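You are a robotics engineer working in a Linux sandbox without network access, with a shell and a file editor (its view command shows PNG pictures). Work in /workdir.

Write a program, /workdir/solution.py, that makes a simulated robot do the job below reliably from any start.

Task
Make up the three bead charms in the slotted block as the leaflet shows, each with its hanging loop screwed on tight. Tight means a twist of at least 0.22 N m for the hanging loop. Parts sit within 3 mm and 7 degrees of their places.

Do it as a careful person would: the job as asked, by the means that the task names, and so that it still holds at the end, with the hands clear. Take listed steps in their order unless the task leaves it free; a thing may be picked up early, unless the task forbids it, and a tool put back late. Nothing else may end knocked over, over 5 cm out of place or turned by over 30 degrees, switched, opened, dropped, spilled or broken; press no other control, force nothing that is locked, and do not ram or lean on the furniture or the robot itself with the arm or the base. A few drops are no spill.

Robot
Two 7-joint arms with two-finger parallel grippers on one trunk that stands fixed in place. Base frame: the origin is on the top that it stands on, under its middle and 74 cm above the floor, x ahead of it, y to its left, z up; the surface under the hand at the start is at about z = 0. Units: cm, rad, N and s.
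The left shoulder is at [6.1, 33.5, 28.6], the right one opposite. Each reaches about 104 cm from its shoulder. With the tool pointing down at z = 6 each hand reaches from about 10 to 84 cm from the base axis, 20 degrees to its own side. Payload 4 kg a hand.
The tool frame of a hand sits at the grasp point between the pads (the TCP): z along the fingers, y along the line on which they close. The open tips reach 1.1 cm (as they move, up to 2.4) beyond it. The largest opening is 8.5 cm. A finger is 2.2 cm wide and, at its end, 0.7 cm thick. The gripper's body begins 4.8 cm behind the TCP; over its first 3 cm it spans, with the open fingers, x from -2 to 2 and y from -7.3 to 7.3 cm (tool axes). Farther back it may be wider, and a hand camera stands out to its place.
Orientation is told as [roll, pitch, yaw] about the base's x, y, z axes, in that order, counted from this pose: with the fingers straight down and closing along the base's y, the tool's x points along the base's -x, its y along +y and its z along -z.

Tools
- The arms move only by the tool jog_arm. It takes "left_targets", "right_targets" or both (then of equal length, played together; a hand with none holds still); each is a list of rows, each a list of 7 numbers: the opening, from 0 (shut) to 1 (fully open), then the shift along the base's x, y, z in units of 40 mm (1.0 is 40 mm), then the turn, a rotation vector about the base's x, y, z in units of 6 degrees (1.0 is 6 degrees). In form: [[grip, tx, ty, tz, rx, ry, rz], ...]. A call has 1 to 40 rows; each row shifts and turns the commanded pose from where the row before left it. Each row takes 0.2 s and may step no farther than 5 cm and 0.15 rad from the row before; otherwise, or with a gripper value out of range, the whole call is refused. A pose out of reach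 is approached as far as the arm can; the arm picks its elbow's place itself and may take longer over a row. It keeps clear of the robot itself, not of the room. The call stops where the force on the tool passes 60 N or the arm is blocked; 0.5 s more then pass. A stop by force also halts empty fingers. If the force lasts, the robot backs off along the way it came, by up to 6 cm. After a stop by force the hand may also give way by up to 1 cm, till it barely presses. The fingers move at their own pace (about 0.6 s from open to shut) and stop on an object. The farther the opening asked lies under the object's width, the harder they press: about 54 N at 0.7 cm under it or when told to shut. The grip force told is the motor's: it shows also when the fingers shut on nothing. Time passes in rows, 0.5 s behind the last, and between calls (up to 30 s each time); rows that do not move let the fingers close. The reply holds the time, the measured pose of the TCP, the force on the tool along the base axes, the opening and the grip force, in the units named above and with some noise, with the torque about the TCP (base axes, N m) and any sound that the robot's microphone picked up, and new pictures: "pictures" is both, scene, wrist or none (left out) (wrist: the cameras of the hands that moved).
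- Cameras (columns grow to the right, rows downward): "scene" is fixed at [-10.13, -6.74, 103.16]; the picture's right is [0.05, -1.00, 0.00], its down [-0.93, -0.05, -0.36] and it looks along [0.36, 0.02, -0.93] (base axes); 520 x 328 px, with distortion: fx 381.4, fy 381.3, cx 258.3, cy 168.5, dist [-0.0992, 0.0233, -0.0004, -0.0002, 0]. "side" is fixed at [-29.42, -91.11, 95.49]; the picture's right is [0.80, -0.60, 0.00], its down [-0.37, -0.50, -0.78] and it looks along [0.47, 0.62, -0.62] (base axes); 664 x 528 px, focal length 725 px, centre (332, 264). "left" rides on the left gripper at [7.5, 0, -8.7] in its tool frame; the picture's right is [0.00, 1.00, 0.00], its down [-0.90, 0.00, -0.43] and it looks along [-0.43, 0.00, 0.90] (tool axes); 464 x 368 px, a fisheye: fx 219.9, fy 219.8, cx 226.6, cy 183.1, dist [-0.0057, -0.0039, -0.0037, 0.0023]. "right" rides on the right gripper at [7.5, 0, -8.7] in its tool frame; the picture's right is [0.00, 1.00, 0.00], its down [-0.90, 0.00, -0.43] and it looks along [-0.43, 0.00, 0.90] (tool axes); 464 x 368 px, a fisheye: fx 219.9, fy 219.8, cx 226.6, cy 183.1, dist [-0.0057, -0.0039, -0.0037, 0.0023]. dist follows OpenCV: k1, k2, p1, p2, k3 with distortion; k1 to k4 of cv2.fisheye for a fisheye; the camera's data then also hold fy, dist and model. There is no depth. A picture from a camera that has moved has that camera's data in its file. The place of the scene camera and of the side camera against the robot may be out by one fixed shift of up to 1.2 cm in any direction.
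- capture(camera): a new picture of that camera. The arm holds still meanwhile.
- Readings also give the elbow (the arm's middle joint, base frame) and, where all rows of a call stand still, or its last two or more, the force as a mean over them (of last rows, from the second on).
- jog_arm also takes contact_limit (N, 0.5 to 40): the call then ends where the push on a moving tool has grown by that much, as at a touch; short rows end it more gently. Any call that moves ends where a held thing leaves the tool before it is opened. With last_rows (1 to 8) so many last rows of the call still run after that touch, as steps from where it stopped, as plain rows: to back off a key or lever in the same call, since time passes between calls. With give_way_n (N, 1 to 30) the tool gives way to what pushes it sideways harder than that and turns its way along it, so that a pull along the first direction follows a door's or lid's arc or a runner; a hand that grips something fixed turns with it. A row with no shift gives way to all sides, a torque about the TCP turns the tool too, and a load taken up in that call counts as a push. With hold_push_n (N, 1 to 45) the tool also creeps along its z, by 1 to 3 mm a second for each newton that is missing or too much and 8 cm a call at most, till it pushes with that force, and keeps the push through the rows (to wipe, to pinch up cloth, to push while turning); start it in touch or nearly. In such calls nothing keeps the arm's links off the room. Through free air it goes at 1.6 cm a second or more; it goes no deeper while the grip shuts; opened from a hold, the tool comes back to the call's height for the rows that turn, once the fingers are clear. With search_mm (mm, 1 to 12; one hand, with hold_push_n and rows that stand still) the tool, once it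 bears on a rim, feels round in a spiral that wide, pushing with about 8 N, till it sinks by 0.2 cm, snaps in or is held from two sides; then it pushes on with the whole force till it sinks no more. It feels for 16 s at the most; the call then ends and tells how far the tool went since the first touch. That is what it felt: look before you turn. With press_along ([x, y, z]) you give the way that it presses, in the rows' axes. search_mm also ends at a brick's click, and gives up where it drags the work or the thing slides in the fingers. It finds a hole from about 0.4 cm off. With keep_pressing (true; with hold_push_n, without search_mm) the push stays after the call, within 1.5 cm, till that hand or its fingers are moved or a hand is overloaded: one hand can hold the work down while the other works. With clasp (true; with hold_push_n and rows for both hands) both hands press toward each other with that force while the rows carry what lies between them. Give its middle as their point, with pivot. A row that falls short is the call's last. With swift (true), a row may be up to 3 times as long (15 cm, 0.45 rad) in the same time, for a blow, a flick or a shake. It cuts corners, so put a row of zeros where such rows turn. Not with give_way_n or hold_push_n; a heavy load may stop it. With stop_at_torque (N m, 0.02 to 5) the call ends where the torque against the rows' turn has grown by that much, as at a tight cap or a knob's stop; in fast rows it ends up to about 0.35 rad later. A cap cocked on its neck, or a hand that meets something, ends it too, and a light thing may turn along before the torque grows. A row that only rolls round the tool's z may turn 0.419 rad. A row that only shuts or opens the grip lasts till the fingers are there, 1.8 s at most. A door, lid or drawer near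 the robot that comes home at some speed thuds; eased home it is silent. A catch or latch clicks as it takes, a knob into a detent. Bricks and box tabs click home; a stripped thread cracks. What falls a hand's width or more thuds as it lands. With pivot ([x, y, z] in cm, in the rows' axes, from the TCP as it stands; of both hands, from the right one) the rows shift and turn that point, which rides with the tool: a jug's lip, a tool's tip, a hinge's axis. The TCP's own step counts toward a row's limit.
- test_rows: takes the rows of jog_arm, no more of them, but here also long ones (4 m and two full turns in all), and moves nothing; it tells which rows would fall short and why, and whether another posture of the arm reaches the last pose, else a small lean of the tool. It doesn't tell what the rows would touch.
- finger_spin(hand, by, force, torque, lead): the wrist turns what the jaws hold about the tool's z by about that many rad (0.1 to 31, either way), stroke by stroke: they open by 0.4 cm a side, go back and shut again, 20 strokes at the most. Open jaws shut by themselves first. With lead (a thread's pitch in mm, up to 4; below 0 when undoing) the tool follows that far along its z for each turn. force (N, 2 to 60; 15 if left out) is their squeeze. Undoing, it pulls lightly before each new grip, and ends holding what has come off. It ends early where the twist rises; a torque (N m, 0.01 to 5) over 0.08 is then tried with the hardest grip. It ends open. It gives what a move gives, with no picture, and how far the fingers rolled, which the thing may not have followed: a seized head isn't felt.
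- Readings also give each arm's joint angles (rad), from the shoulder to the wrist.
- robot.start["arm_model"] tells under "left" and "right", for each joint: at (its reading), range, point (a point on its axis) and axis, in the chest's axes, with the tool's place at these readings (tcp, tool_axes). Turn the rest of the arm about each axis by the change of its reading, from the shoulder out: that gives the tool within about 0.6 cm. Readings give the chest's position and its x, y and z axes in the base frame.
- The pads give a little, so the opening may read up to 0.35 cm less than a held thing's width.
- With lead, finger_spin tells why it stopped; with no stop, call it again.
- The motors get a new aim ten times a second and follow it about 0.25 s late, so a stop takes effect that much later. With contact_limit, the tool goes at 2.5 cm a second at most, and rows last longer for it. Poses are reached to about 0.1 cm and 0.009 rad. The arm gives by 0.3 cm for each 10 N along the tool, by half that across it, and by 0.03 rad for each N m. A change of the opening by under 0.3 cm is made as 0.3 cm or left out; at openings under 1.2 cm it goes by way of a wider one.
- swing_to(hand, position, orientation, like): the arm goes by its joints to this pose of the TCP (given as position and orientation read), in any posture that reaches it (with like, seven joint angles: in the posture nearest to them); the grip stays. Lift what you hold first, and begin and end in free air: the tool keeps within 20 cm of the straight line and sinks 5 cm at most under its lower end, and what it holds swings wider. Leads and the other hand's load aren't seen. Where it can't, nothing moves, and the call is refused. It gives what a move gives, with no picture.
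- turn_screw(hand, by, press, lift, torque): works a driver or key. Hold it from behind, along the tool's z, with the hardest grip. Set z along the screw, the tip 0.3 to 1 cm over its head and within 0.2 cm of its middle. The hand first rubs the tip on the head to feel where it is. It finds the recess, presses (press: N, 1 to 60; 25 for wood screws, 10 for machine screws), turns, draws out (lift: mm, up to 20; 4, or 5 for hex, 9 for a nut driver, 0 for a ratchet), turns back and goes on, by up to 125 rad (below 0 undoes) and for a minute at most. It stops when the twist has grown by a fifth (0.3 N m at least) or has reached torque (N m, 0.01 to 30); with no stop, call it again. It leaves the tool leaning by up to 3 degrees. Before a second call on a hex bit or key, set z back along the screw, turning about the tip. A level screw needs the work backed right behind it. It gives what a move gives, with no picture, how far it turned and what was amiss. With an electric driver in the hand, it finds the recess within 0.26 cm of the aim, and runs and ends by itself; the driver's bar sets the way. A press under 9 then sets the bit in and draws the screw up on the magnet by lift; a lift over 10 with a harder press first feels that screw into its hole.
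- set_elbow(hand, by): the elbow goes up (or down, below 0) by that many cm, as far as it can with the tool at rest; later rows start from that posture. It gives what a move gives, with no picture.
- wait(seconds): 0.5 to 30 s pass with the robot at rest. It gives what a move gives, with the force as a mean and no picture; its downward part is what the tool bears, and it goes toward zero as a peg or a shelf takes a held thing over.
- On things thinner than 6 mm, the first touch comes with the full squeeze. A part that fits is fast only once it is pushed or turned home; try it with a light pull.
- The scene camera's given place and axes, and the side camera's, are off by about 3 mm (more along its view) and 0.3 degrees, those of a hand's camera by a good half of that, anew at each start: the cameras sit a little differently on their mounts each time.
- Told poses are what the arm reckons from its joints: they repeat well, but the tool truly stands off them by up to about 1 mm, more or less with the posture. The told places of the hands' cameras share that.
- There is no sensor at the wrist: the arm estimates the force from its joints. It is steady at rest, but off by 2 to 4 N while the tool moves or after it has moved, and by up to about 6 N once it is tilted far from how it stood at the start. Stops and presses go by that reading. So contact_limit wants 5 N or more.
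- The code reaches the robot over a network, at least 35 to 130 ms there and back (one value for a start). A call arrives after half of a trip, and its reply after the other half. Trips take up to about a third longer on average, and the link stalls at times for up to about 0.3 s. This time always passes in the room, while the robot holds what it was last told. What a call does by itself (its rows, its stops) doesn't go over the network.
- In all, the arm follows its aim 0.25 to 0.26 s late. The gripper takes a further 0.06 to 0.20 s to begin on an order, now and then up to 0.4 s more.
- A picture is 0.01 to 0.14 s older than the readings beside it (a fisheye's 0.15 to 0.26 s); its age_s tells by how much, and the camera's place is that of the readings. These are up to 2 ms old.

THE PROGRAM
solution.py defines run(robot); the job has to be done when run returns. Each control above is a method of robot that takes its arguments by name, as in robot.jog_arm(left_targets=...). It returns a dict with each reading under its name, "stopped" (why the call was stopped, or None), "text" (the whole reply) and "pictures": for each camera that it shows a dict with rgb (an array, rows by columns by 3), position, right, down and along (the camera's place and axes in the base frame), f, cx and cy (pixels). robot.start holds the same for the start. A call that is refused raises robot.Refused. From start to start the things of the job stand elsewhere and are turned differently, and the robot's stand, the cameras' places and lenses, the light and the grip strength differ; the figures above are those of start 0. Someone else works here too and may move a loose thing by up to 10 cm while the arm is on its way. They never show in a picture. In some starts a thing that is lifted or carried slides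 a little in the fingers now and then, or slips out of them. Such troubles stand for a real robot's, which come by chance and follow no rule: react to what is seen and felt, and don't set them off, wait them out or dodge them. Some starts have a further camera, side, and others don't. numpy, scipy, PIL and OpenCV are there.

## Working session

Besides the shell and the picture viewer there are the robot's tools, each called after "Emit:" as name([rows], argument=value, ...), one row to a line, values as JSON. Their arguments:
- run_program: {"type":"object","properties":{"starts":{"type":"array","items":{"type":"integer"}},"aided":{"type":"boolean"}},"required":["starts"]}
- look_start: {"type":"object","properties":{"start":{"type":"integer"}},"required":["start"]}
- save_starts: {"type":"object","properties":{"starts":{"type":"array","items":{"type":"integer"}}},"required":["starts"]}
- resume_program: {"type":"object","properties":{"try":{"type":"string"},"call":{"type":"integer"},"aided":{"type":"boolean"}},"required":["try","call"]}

Start 0 reads:
time_s: 0.0
left_position: [44.46, 11.75, 25.68]
left_orientation: [0.0, 0.0, 0.0]
left_ft_force: [0.0, 0.0, 0.0]
left_ft_torque: [0.0, 0.0, 0.0]
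left_opening: 8.5
left_grip_force: 0.0
left_joint angles: [0.129, 0.41, -0.541, 1.573, 0.22, 1.22, 2.433]
left_elbow: [22.4, 31.5, 67.32]
right_position: [45.83, -29.25, 34.04]
right_orientation: [0.0, 0.0, 0.0]
right_ft_force: [0.0, 0.0, 0.0]
right_ft_torque: [0.0, 0.0, 0.0]
right_opening: 8.5
right_grip_force: 0.0
right_joint angles: [-0.754, 0.555, -1.424, 1.48, 0.548, 1.571, 2.498]
right_elbow: [21.0, -48.59, 64.68]
chest position: [0.0, 0.01, 28.57]
chest axes: [[1.0, 0.0004, 0.0], [-0.0004, 1.0, 0.0], [0.0, 0.0, 1.0]]
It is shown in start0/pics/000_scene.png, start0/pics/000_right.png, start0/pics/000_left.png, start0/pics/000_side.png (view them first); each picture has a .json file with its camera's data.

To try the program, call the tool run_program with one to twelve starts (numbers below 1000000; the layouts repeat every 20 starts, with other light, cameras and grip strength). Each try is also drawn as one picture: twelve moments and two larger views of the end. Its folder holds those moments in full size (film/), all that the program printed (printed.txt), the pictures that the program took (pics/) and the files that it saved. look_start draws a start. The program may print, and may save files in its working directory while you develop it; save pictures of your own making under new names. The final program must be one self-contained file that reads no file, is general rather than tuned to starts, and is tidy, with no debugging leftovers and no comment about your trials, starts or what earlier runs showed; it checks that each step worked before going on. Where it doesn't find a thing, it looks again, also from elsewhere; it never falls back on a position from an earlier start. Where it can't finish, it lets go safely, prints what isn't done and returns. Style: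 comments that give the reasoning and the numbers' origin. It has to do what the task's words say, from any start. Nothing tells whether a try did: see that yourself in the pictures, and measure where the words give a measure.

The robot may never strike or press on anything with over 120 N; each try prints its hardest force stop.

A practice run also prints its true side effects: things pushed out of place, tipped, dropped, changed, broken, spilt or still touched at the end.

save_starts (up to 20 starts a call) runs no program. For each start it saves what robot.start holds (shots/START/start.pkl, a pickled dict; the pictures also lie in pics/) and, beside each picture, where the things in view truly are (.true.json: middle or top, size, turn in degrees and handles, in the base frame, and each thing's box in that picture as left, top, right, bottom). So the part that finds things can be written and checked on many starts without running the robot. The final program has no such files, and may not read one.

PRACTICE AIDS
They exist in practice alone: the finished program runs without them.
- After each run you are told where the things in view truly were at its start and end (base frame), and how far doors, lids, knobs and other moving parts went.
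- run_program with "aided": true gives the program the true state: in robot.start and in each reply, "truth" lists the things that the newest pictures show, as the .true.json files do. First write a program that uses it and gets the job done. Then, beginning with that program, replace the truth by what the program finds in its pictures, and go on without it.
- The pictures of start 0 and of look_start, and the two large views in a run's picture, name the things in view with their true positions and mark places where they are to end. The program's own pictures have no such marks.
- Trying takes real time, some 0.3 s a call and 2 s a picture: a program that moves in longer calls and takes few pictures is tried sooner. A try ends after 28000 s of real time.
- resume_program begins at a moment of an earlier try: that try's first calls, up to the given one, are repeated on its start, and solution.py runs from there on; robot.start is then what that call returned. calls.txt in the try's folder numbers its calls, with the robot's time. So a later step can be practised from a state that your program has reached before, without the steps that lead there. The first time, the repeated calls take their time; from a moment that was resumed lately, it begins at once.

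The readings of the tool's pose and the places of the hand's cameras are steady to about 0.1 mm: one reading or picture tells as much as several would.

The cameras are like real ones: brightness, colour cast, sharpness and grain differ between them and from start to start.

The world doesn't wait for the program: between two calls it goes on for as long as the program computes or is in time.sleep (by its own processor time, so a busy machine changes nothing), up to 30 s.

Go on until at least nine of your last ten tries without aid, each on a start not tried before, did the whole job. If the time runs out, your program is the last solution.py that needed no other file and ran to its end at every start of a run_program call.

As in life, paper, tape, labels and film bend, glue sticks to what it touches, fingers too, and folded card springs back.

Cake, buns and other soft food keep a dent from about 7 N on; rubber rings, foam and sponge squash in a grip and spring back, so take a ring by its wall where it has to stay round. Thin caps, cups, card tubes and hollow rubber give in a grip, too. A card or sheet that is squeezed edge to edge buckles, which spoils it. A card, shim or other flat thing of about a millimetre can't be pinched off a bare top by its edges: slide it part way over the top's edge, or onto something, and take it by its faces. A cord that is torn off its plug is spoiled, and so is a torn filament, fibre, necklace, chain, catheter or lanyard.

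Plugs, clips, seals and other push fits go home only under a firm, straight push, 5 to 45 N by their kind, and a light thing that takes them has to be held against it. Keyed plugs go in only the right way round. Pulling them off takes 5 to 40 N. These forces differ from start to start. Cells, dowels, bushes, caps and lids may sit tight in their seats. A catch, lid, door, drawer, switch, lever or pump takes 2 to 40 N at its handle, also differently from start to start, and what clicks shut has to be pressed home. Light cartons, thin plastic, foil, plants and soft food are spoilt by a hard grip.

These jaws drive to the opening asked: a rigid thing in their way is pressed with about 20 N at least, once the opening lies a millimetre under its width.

```bash
cd /workdir; ls -laR . | head -50; cat start0/pics/*.json | head -200; nproc; free -g; python3 -V
```

```text
.:
total 16
drwxr-xr-x  4 agent agent 4096 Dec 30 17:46 .
drwxr-xr-x 22 root  root  4096 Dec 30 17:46 ..
drwxr-xr-x  2 agent agent 4096 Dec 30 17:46 pics
drwxr-xr-x  3 agent agent 4096 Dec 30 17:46 start0

./pics:
total 8
drwxr-xr-x 2 agent agent 4096 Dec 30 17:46 .
drwxr-xr-x 4 agent agent 4096 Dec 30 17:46 ..

./start0:
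total 12
drwxr-xr-x 3 agent agent 4096 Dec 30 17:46 .
drwxr-xr-x 4 agent agent 4096 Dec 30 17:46 ..
drwxr-xr-x 2 agent agent 4096 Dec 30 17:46 pics

./start0/pics:
total 1288
drwxr-xr-x 2 agent agent   4096 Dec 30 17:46 .
drwxr-xr-x 3 agent agent   4096 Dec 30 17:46 ..
-rw-r--r-- 1 agent agent    269 Jan  1  1970 000_left.json
-rw-r--r-- 1 agent agent 254442 Jan  1  1970 000_left.png
-rw-r--r-- 1 agent agent    272 Jan  1  1970 000_right.json
-rw-r--r-- 1 agent agent 269969 Jan  1  1970 000_right.png
-rw-r--r-- 1 agent agent    277 Jan  1  1970 000_scene.json
-rw-r--r-- 1 agent agent 245573 Jan  1  1970 000_scene.png
-rw-r--r-- 1 agent agent    196 Jan  1  1970 000_side.json
-rw-r--r-- 1 agent agent 518336 Jan  1  1970 000_side.png
{"position": [36.94, 11.81, 34.4], "right": [-0.0016, 1.0, 0.0003], "down": [0.9021, 0.0014, 0.4317], "along": [0.4317, 0.0009, -0.9021], "f": 219.9, "cx": 226.6, "cy": 183.1, "fy": 219.8, "dist": [-0.0057, -0.0039, -0.0037, 0.0023], "model": "fisheye", "age_s": 0.188}{"position": [38.39, -29.21, 42.82], "right": [-0.0021, 1.0, -0.0002], "down": [0.9017, 0.0019, 0.4324], "along": [0.4324, 0.0007, -0.9017], "f": 219.9, "cx": 226.6, "cy": 183.1, "fy": 219.8, "dist": [-0.0057, -0.0039, -0.0037, 0.0023], "model": "fisheye", "age_s": 0.184}{"position": [-10.13, -6.74, 103.16], "right": [0.0519, -0.9987, 0.0], "down": [-0.9302, -0.0484, -0.3637], "along": [0.3633, 0.0189, -0.9315], "f": 381.4, "cx": 258.3, "cy": 168.5, "fy": 381.3, "dist": [-0.0992, 0.0233, -0.0004, -0.0002, 0], "model": "radial", "age_s": 0.027}{"position": [-29.42, -91.11, 95.49], "right": [0.7979, -0.6028, 0.0], "down": [-0.3749, -0.4962, -0.7831], "along": [0.472, 0.6248, -0.6219], "f": 725.3, "cx": 332.0, "cy": 264.0, "age_s": 0.052}2
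               total        used        free      shared  buff/cache   available
Mem:               3           0           3           0           0           3
Swap:              0           0           0
Python 3.13.15
```

View /workdir/start0/pics/000_scene.png

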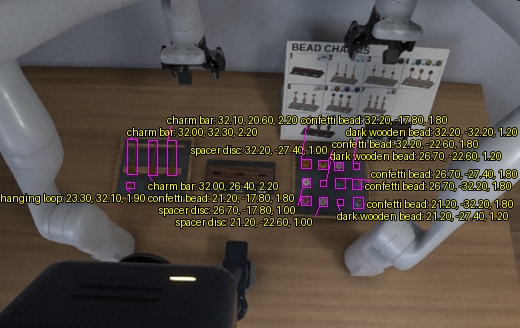

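View /workdir/start0/pics/000_right.png

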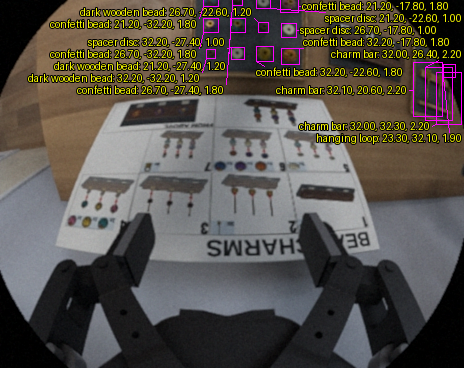

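View /workdir/start0/pics/000_left.png

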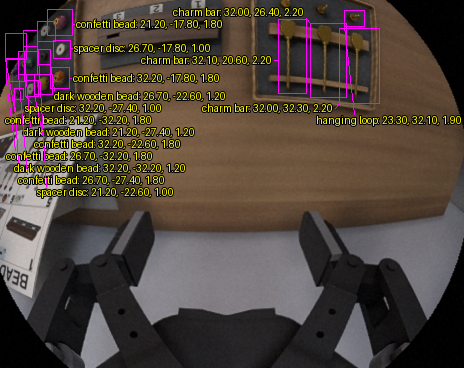

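View /workdir/start0/pics/000_side.png

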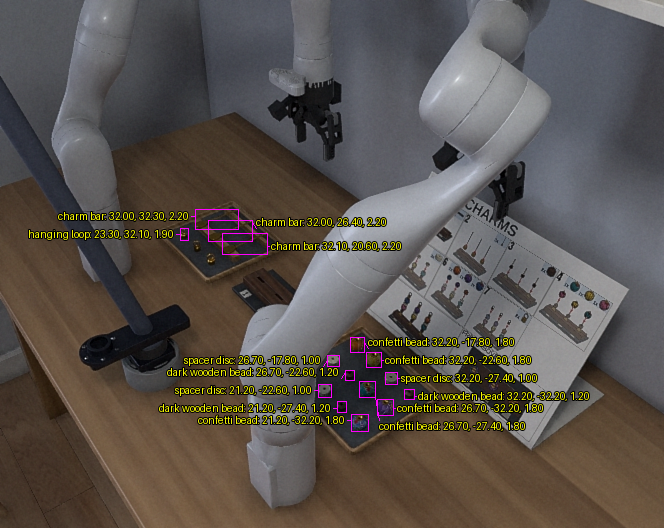

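Emit:
save_starts(starts=[0,1,2,3,4,5,6,7,8,9,10,11,12,13,14,15,16,17,18,19])

```text
shots/0: start.pkl, pics/000_scene.true.json, pics/000_right.true.json, pics/000_left.true.json, pics/000_side.true.json
shots/1: start.pkl, pics/000_scene.true.json, pics/000_right.true.json, pics/000_left.true.json, pics/000_side.true.json
shots/2: start.pkl, pics/000_scene.true.json, pics/000_right.true.json, pics/000_left.true.json, pics/000_side.true.json
shots/3: start.pkl, pics/000_scene.true.json, pics/000_right.true.json, pics/000_left.true.json, pics/000_side.true.json
shots/4: start.pkl, pics/000_scene.true.json, pics/000_right.true.json, pics/000_left.true.json, pics/000_side.true.json
shots/5: start.pkl, pics/000_scene.true.json, pics/000_right.true.json, pics/000_left.true.json, pics/000_side.true.json
shots/6: start.pkl, pics/000_scene.true.json, pics/000_right.true.json, pics/000_left.true.json, pics/000_side.true.json
shots/7: start.pkl, pics/000_scene.true.json, pics/000_right.true.json, pics/000_left.true.json, pics/000_side.true.json
shots/8: start.pkl, pics/000_scene.true.json, pics/000_right.true.json, pics/000_left.true.json, pics/000_side.true.json
shots/9: start.pkl, pics/000_scene.true.json, pics/000_right.true.json, pics/000_left.true.json, pics/000_side.true.json
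shots/10: start.pkl, pics/000_scene.true.json, pics/000_right.true.json, pics/000_left.true.json, pics/000_side.true.json
shots/11: start.pkl, pics/000_scene.true.json, pics/000_right.true.json, pics/000_left.true.json, pics/000_side.true.json
shots/12: start.pkl, pics/000_scene.true.json, pics/000_right.true.json, pics/000_left.true.json, pics/000_side.true.json
shots/13: start.pkl, pics/000_scene.true.json, pics/000_right.true.json, pics/000_left.true.json, pics/000_side.true.json
shots/14: start.pkl, pics/000_scene.true.json, pics/000_right.true.json, pics/000_left.true.json, pics/000_side.true.json
shots/15: start.pkl, pics/000_scene.true.json, pics/000_right.true.json, pics/000_left.true.json, pics/000_side.true.json
shots/16: start.pkl, pics/000_scene.true.json, pics/000_right.true.json, pics/000_left.true.json, pics/000_side.true.json
shots/17: start.pkl, pics/000_scene.true.json, pics/000_right.true.json, pics/000_left.true.json, pics/000_side.true.json
shots/18: start.pkl, pics/000_scene.true.json, pics/000_right.true.json, pics/000_left.true.json, pics/000_side.true.json
shots/19: start.pkl, pics/000_scene.true.json, pics/000_right.true.json, pics/000_left.true.json, pics/000_side.true.json
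```

```bash
cd /workdir; ls -R shots | head -40; cat shots/0/pics/*scene*.true.json
```

```text
shots:
0
1
10
11
12
13
14
15
16
17
18
19
2
3
4
5
6
7
8
9

shots/0:
pics
start.pkl

shots/0/pics:
000_left.json
000_left.png
000_left.true.json
000_right.json
000_right.png
000_right.true.json
000_scene.json
000_scene.png
000_scene.true.json
000_side.json
000_side.png
000_side.true.json

{"time_s": 0.0, "things": [{"name": "charm bar", "centre": [32.0, 32.3, 2.2], "size": [2.2, 1.0, 11.0], "yaw": -89.0, "tilt": 90, "foot_top_z": [1.7, 2.7], "box": [127, 139, 137, 174]}, {"name": "dark wooden bead", "centre": [26.7, -22.6, 1.2], "size": [1.6, 1.6, 1.4], "yaw": 160.0, "tilt": 0, "foot_top_z": [0.5, 1.9], "box": [320, 180, 326, 186]}, {"name": "confetti bead", "centre": [21.2, -17.8, 1.8], "size": [2.7, 2.7, 2.5], "yaw": -180.0, "tilt": 0, "foot_top_z": [0.5, 3.0], "box": [301, 196, 311, 205]}, {"name": "spacer disc", "centre": [32.2, -27.4, 1.0], "size": [2.2, 2.2, 0.9], "yaw": -160.0, "tilt": 0, "foot_top_z": [0.5, 1.4], "box": [334, 162, 343, 170]}, {"name": "confetti bead", "centre": [21.2, -32.2, 1.8], "size": [2.7, 2.7, 2.5], "yaw": -140.0, "tilt": 0, "foot_top_z": [0.5, 3.0], "box": [353, 197, 363, 208]}, {"name": "charm bar", "centre": [32.0, 26.4, 2.2], "size": [2.2, 1.0, 11.0], "yaw": -89.0, "tilt": 90, "foot_top_z": [1.7, 2.7], "box": [148, 140, 157, 175]}, {"name": "dark wooden bead", "centre": [21.2, -27.4, 1.2], "size": [1.6, 1.6, 1.4], "yaw": -150.0, "tilt": 0, "foot_top_z": [0.5, 1.9], "box": [337, 199, 343, 205]}, {"name": "confetti bead", "centre": [32.2, -22.6, 1.8], "size": [2.7, 2.7, 2.5], "yaw": -130.0, "tilt": 0, "foot_top_z": [0.5, 3.0], "box": [318, 160, 328, 169]}, {"name": "spacer disc", "centre": [26.7, -17.8, 1.0], "size": [2.2, 2.2, 0.9], "yaw": -110.0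, "tilt": 0, "foot_top_z": [0.5, 1.4], "box": [302, 178, 310, 187]}, {"name": "confetti bead", "centre": [26.7, -32.2, 1.8], "size": [2.7, 2.7, 2.5], "yaw": -90.0, "tilt": 0, "foot_top_z": [0.5, 3.0], "box": [352, 179, 361, 189]}, {"name": "charm bar", "centre": [32.1, 20.6, 2.2], "size": [2.2, 1.0, 11.0], "yaw": -89.0, "tilt": 90, "foot_top_z": [1.7, 2.7], "box": [167, 140, 176, 175]}, {"name": "dark wooden bead", "centre": [32.2, -32.2, 1.2], "size": [1.6, 1.6, 1.4], "yaw": -100.0, "tilt": 0, "foot_top_z": [0.5, 1.9], "box": [353, 163, 359, 169]}, {"name": "confetti bead", "centre": [26.7, -27.4, 1.8], "size": [2.7, 2.7, 2.5], "yaw": -80.0, "tilt": 0, "foot_top_z": [0.5, 3.0], "box": [335, 178, 345, 188]}, {"name": "spacer disc", "centre": [21.2, -22.6, 1.0], "size": [2.2, 2.2, 0.9], "yaw": -60.0, "tilt": 0, "foot_top_z": [0.5, 1.4], "box": [319, 197, 327, 206]}, {"name": "confetti bead", "centre": [32.2, -17.8, 1.8], "size": [2.7, 2.7, 2.5], "yaw": -40.0, "tilt": 0, "foot_top_z": [0.5, 3.0], "box": [301, 159, 311, 168]}, {"name": "hanging loop", "centre": [23.3, 32.1, 1.9], "size": [1.7, 1.4, 2.7], "yaw": -64.0, "tilt": 0, "foot_top_z": [0.5, 3.3], "box": [126, 182, 134, 188]}]}
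```

```bash
cd /workdir; python3 -c "
import pickle
d=pickle.load(open('shots/0/start.pkl','rb'))
for k,v in d.items():
    if k=='pictures':
        for c,p in v.items(): print(c,{a:(b if a!='rgb' else b.shape) for a,b in p.items()})
    else: print(k,repr(v)[:2500])
"
python3 -c "
import cv2,scipy,numpy,PIL;print(cv2.__version__,scipy.__version__,numpy.__version__,PIL.__version__)"; pip list 2>/dev/null
mkdir -p v; python3 -c "
from PIL import Image
for n in ['scene','side','left','right']:
    im=Image.open(f'shots/0/pics/000_{n}.png'); im.resize((im.width*2,im.height*2),Image.LANCZOS).save(f'v/s0_{n}.png')
"
```

```text
stopped None
text 'time_s: 0.0\nleft_position: [44.46, 11.75, 25.68]\nleft_orientation: [0.0, 0.0, 0.0]\nleft_ft_force: [0.0, 0.0, 0.0]\nleft_ft_torque: [0.0, 0.0, 0.0]\nleft_opening: 8.5\nleft_grip_force: 0.0\nleft_joint angles: [0.129, 0.41, -0.541, 1.573, 0.22, 1.22, 2.433]\nleft_elbow: [22.4, 31.5, 67.32]\nright_position: [45.83, -29.25, 34.04]\nright_orientation: [0.0, 0.0, 0.0]\nright_ft_force: [0.0, 0.0, 0.0]\nright_ft_torque: [0.0, 0.0, 0.0]\nright_opening: 8.5\nright_grip_force: 0.0\nright_joint angles: [-0.754, 0.555, -1.424, 1.48, 0.548, 1.571, 2.498]\nright_elbow: [21.0, -48.59, 64.68]\nchest position: [0.0, 0.01, 28.57]\nchest axes: [[1.0, 0.0004, 0.0], [-0.0004, 1.0, 0.0], [0.0, 0.0, 1.0]]'
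time_s 0.0
left_position [44.46, 11.75, 25.68]
left_orientation [0.0, 0.0, 0.0]
left_ft_force [0.0, 0.0, 0.0]
left_ft_torque [0.0, 0.0, 0.0]
left_opening 8.5
left_grip_force 0.0
left_joint angles [0.129, 0.41, -0.541, 1.573, 0.22, 1.22, 2.433]
left_elbow [22.4, 31.5, 67.32]
right_position [45.83, -29.25, 34.04]
right_orientation [0.0, 0.0, 0.0]
right_ft_force [0.0, 0.0, 0.0]
right_ft_torque [0.0, 0.0, 0.0]
right_opening 8.5
right_grip_force 0.0
right_joint angles [-0.754, 0.555, -1.424, 1.48, 0.548, 1.571, 2.498]
right_elbow [21.0, -48.59, 64.68]
chest position [0.0, 0.01, 28.57]
chest axes [[1.0, 0.0004, 0.0], [-0.0004, 1.0, 0.0], [0.0, 0.0, 1.0]]
scene {'position': array([-10.13,  -6.74, 103.16]), 'right': array([ 0.0519, -0.9987,  0.    ]), 'down': array([-0.9302, -0.0484, -0.3637]), 'along': array([ 0.3633,  0.0189, -0.9315]), 'f': 381.4, 'cx': 258.3, 'cy': 168.5, 'fy': 381.3, 'dist': array([-0.0992,  0.0233, -0.0004, -0.0002,  0.    ]), 'model': 'radial', 'age_s': 0.027, 'rgb': (328, 520, 3)}
right {'position': array([ 38.39, -29.21,  42.82]), 'right': array([-2.1e-03,  1.0e+00, -2.0e-04]), 'down': array([0.9017, 0.0019, 0.4324]), 'along': array([ 4.324e-01,  7.000e-04, -9.017e-01]), 'f': 219.9, 'cx': 226.6, 'cy': 183.1, 'fy': 219.8, 'dist': array([-0.0057, -0.0039, -0.0037,  0.0023]), 'model': 'fisheye', 'age_s': 0.184, 'rgb': (368, 464, 3)}
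left {'position': array([36.94, 11.81, 34.4 ]), 'right': array([-1.6e-03,  1.0e+00,  3.0e-04]), 'down': array([0.9021, 0.0014, 0.4317]), 'along': array([ 4.317e-01,  9.000e-04, -9.021e-01]), 'f': 219.9, 'cx': 226.6, 'cy': 183.1, 'fy': 219.8, 'dist': array([-0.0057, -0.0039, -0.0037,  0.0023]), 'model': 'fisheye', 'age_s': 0.188, 'rgb': (368, 464, 3)}
side {'position': array([-29.42, -91.11,  95.49]), 'right': array([ 0.7979, -0.6028,  0.    ]), 'down': array([-0.3749, -0.4962, -0.7831]), 'along': array([ 0.472 ,  0.6248, -0.6219]), 'f': 725.3, 'cx': 332.0, 'cy': 264.0, 'age_s': 0.052, 'rgb': (528, 664, 3)}
arm_model {'left': {'at': [0.1295, 0.4105, -0.5407, 1.57184, 0.22061, 1.22033, 2.43229], 'range': [[-3.05433, 3.05433], [-2.19911, 2.19911], [-3.05433, 3.05433], [0.03491, 2.53073], [-3.05433, 3.05433], [-2.04204, 2.04204], [-3.05433, 3.05433]], 'point': [[6.0, 33.0, -12.83], [6.07, 33.53, 0.0], [14.48, 33.08, 19.29], [22.43, 31.49, 38.71], [36.92, 18.24, 31.69], [44.45, 11.74, 28.06], [44.45, 11.72, 11.31]], 'axis': [[0.0, 0.0, -1.0], [0.1292, 0.9916, 0.0], [0.3957, -0.0516, 0.9169], [0.5788, 0.7892, -0.2054], [0.7126, -0.6119, -0.3431], [0.6515, 0.7586, 0.0001], [0.0003, -0.0001, -1.0]], 'slides': [False, False, False, False, False, False, False], 'tcp': [44.45, 11.72, -2.89], 'tool_axes': [[-1.0, 0.0003, -0.0003], [0.0003, 1.0, -0.0001], [0.0003, -0.0001, -1.0]]}, 'right': {'at': [-0.75485, 0.55467, -1.42436, 1.48091, 0.54856, 1.5701, 2.49722], 'range': [[-3.05433, 3.05433], [-2.19911, 2.19911], [-3.05433, 3.05433], [0.03491, 2.53073], [-3.05433, 3.05433], [-2.04204, 2.04204], [-3.05433, 3.05433]], 'point': [[6.0, -33.0, -12.83], [5.63, -33.39, 0.0], [13.27, -41.45, 17.89], [21.01, -48.6, 36.1], [37.34, -35.65, 36.43], [45.8, -29.27, 36.43], [45.8, -29.26, 19.68]],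 'axis': [[0.0, 0.0, 1.0], [0.6851, 0.7284, 0.0], [-0.3836, 0.3608, -0.8501], [-0.5127, 0.6825, 0.521], [-0.7995, -0.6007, 0.0002], [-0.6007, 0.7995, -0.0006], [-0.0007, 0.0002, 1.0]], 'slides': [False, False, False, False, False, False, False], 'tcp': [45.81, -29.26, 5.48], 'tool_axes': [[-1.0, 0.0, -0.0007], [0.0, 1.0, -0.0002], [0.0007, -0.0002, -1.0]]}}
4.12.0 1.16.1 2.3.5 12.3.0
```

View /workdir/v/s0_side.png

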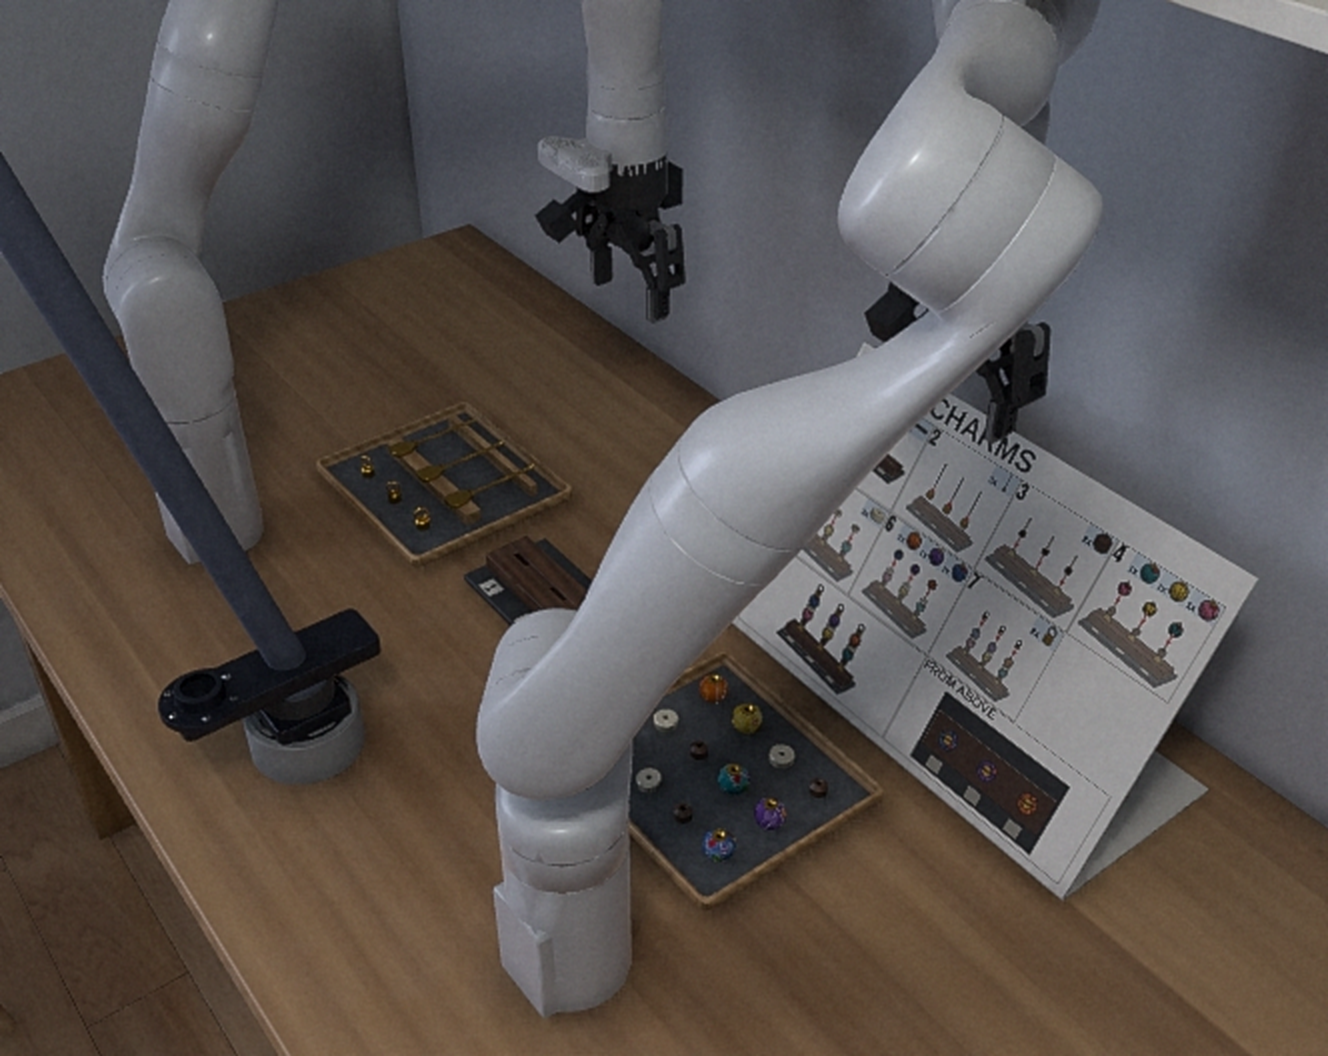

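View /workdir/v/s0_scene.png

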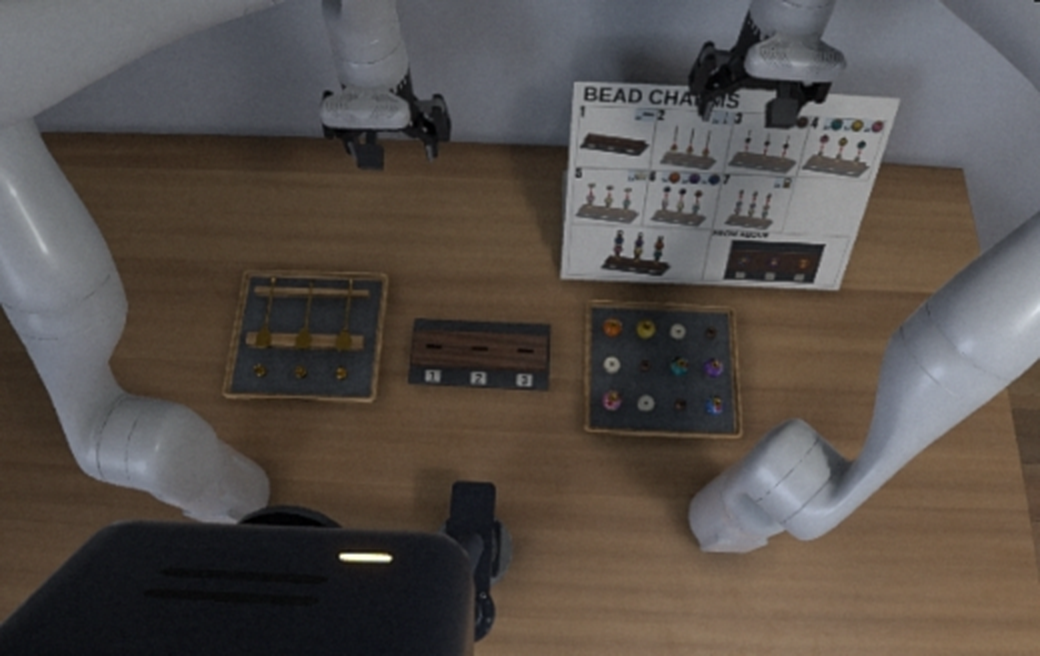

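```bash
cd /workdir; python3 -c "
from PIL import Image
for g in range(2):
    M=Image.new('RGB',(520*3,328*4))
    for i in range(10):
        s=g*10+i
        M.paste(Image.open(f'shots/{s}/pics/000_scene.png'),((i%3)*520,(i//3)*328))
    M.save(f'v/scenes{g}.png')
"
```

```text
(no output)
```

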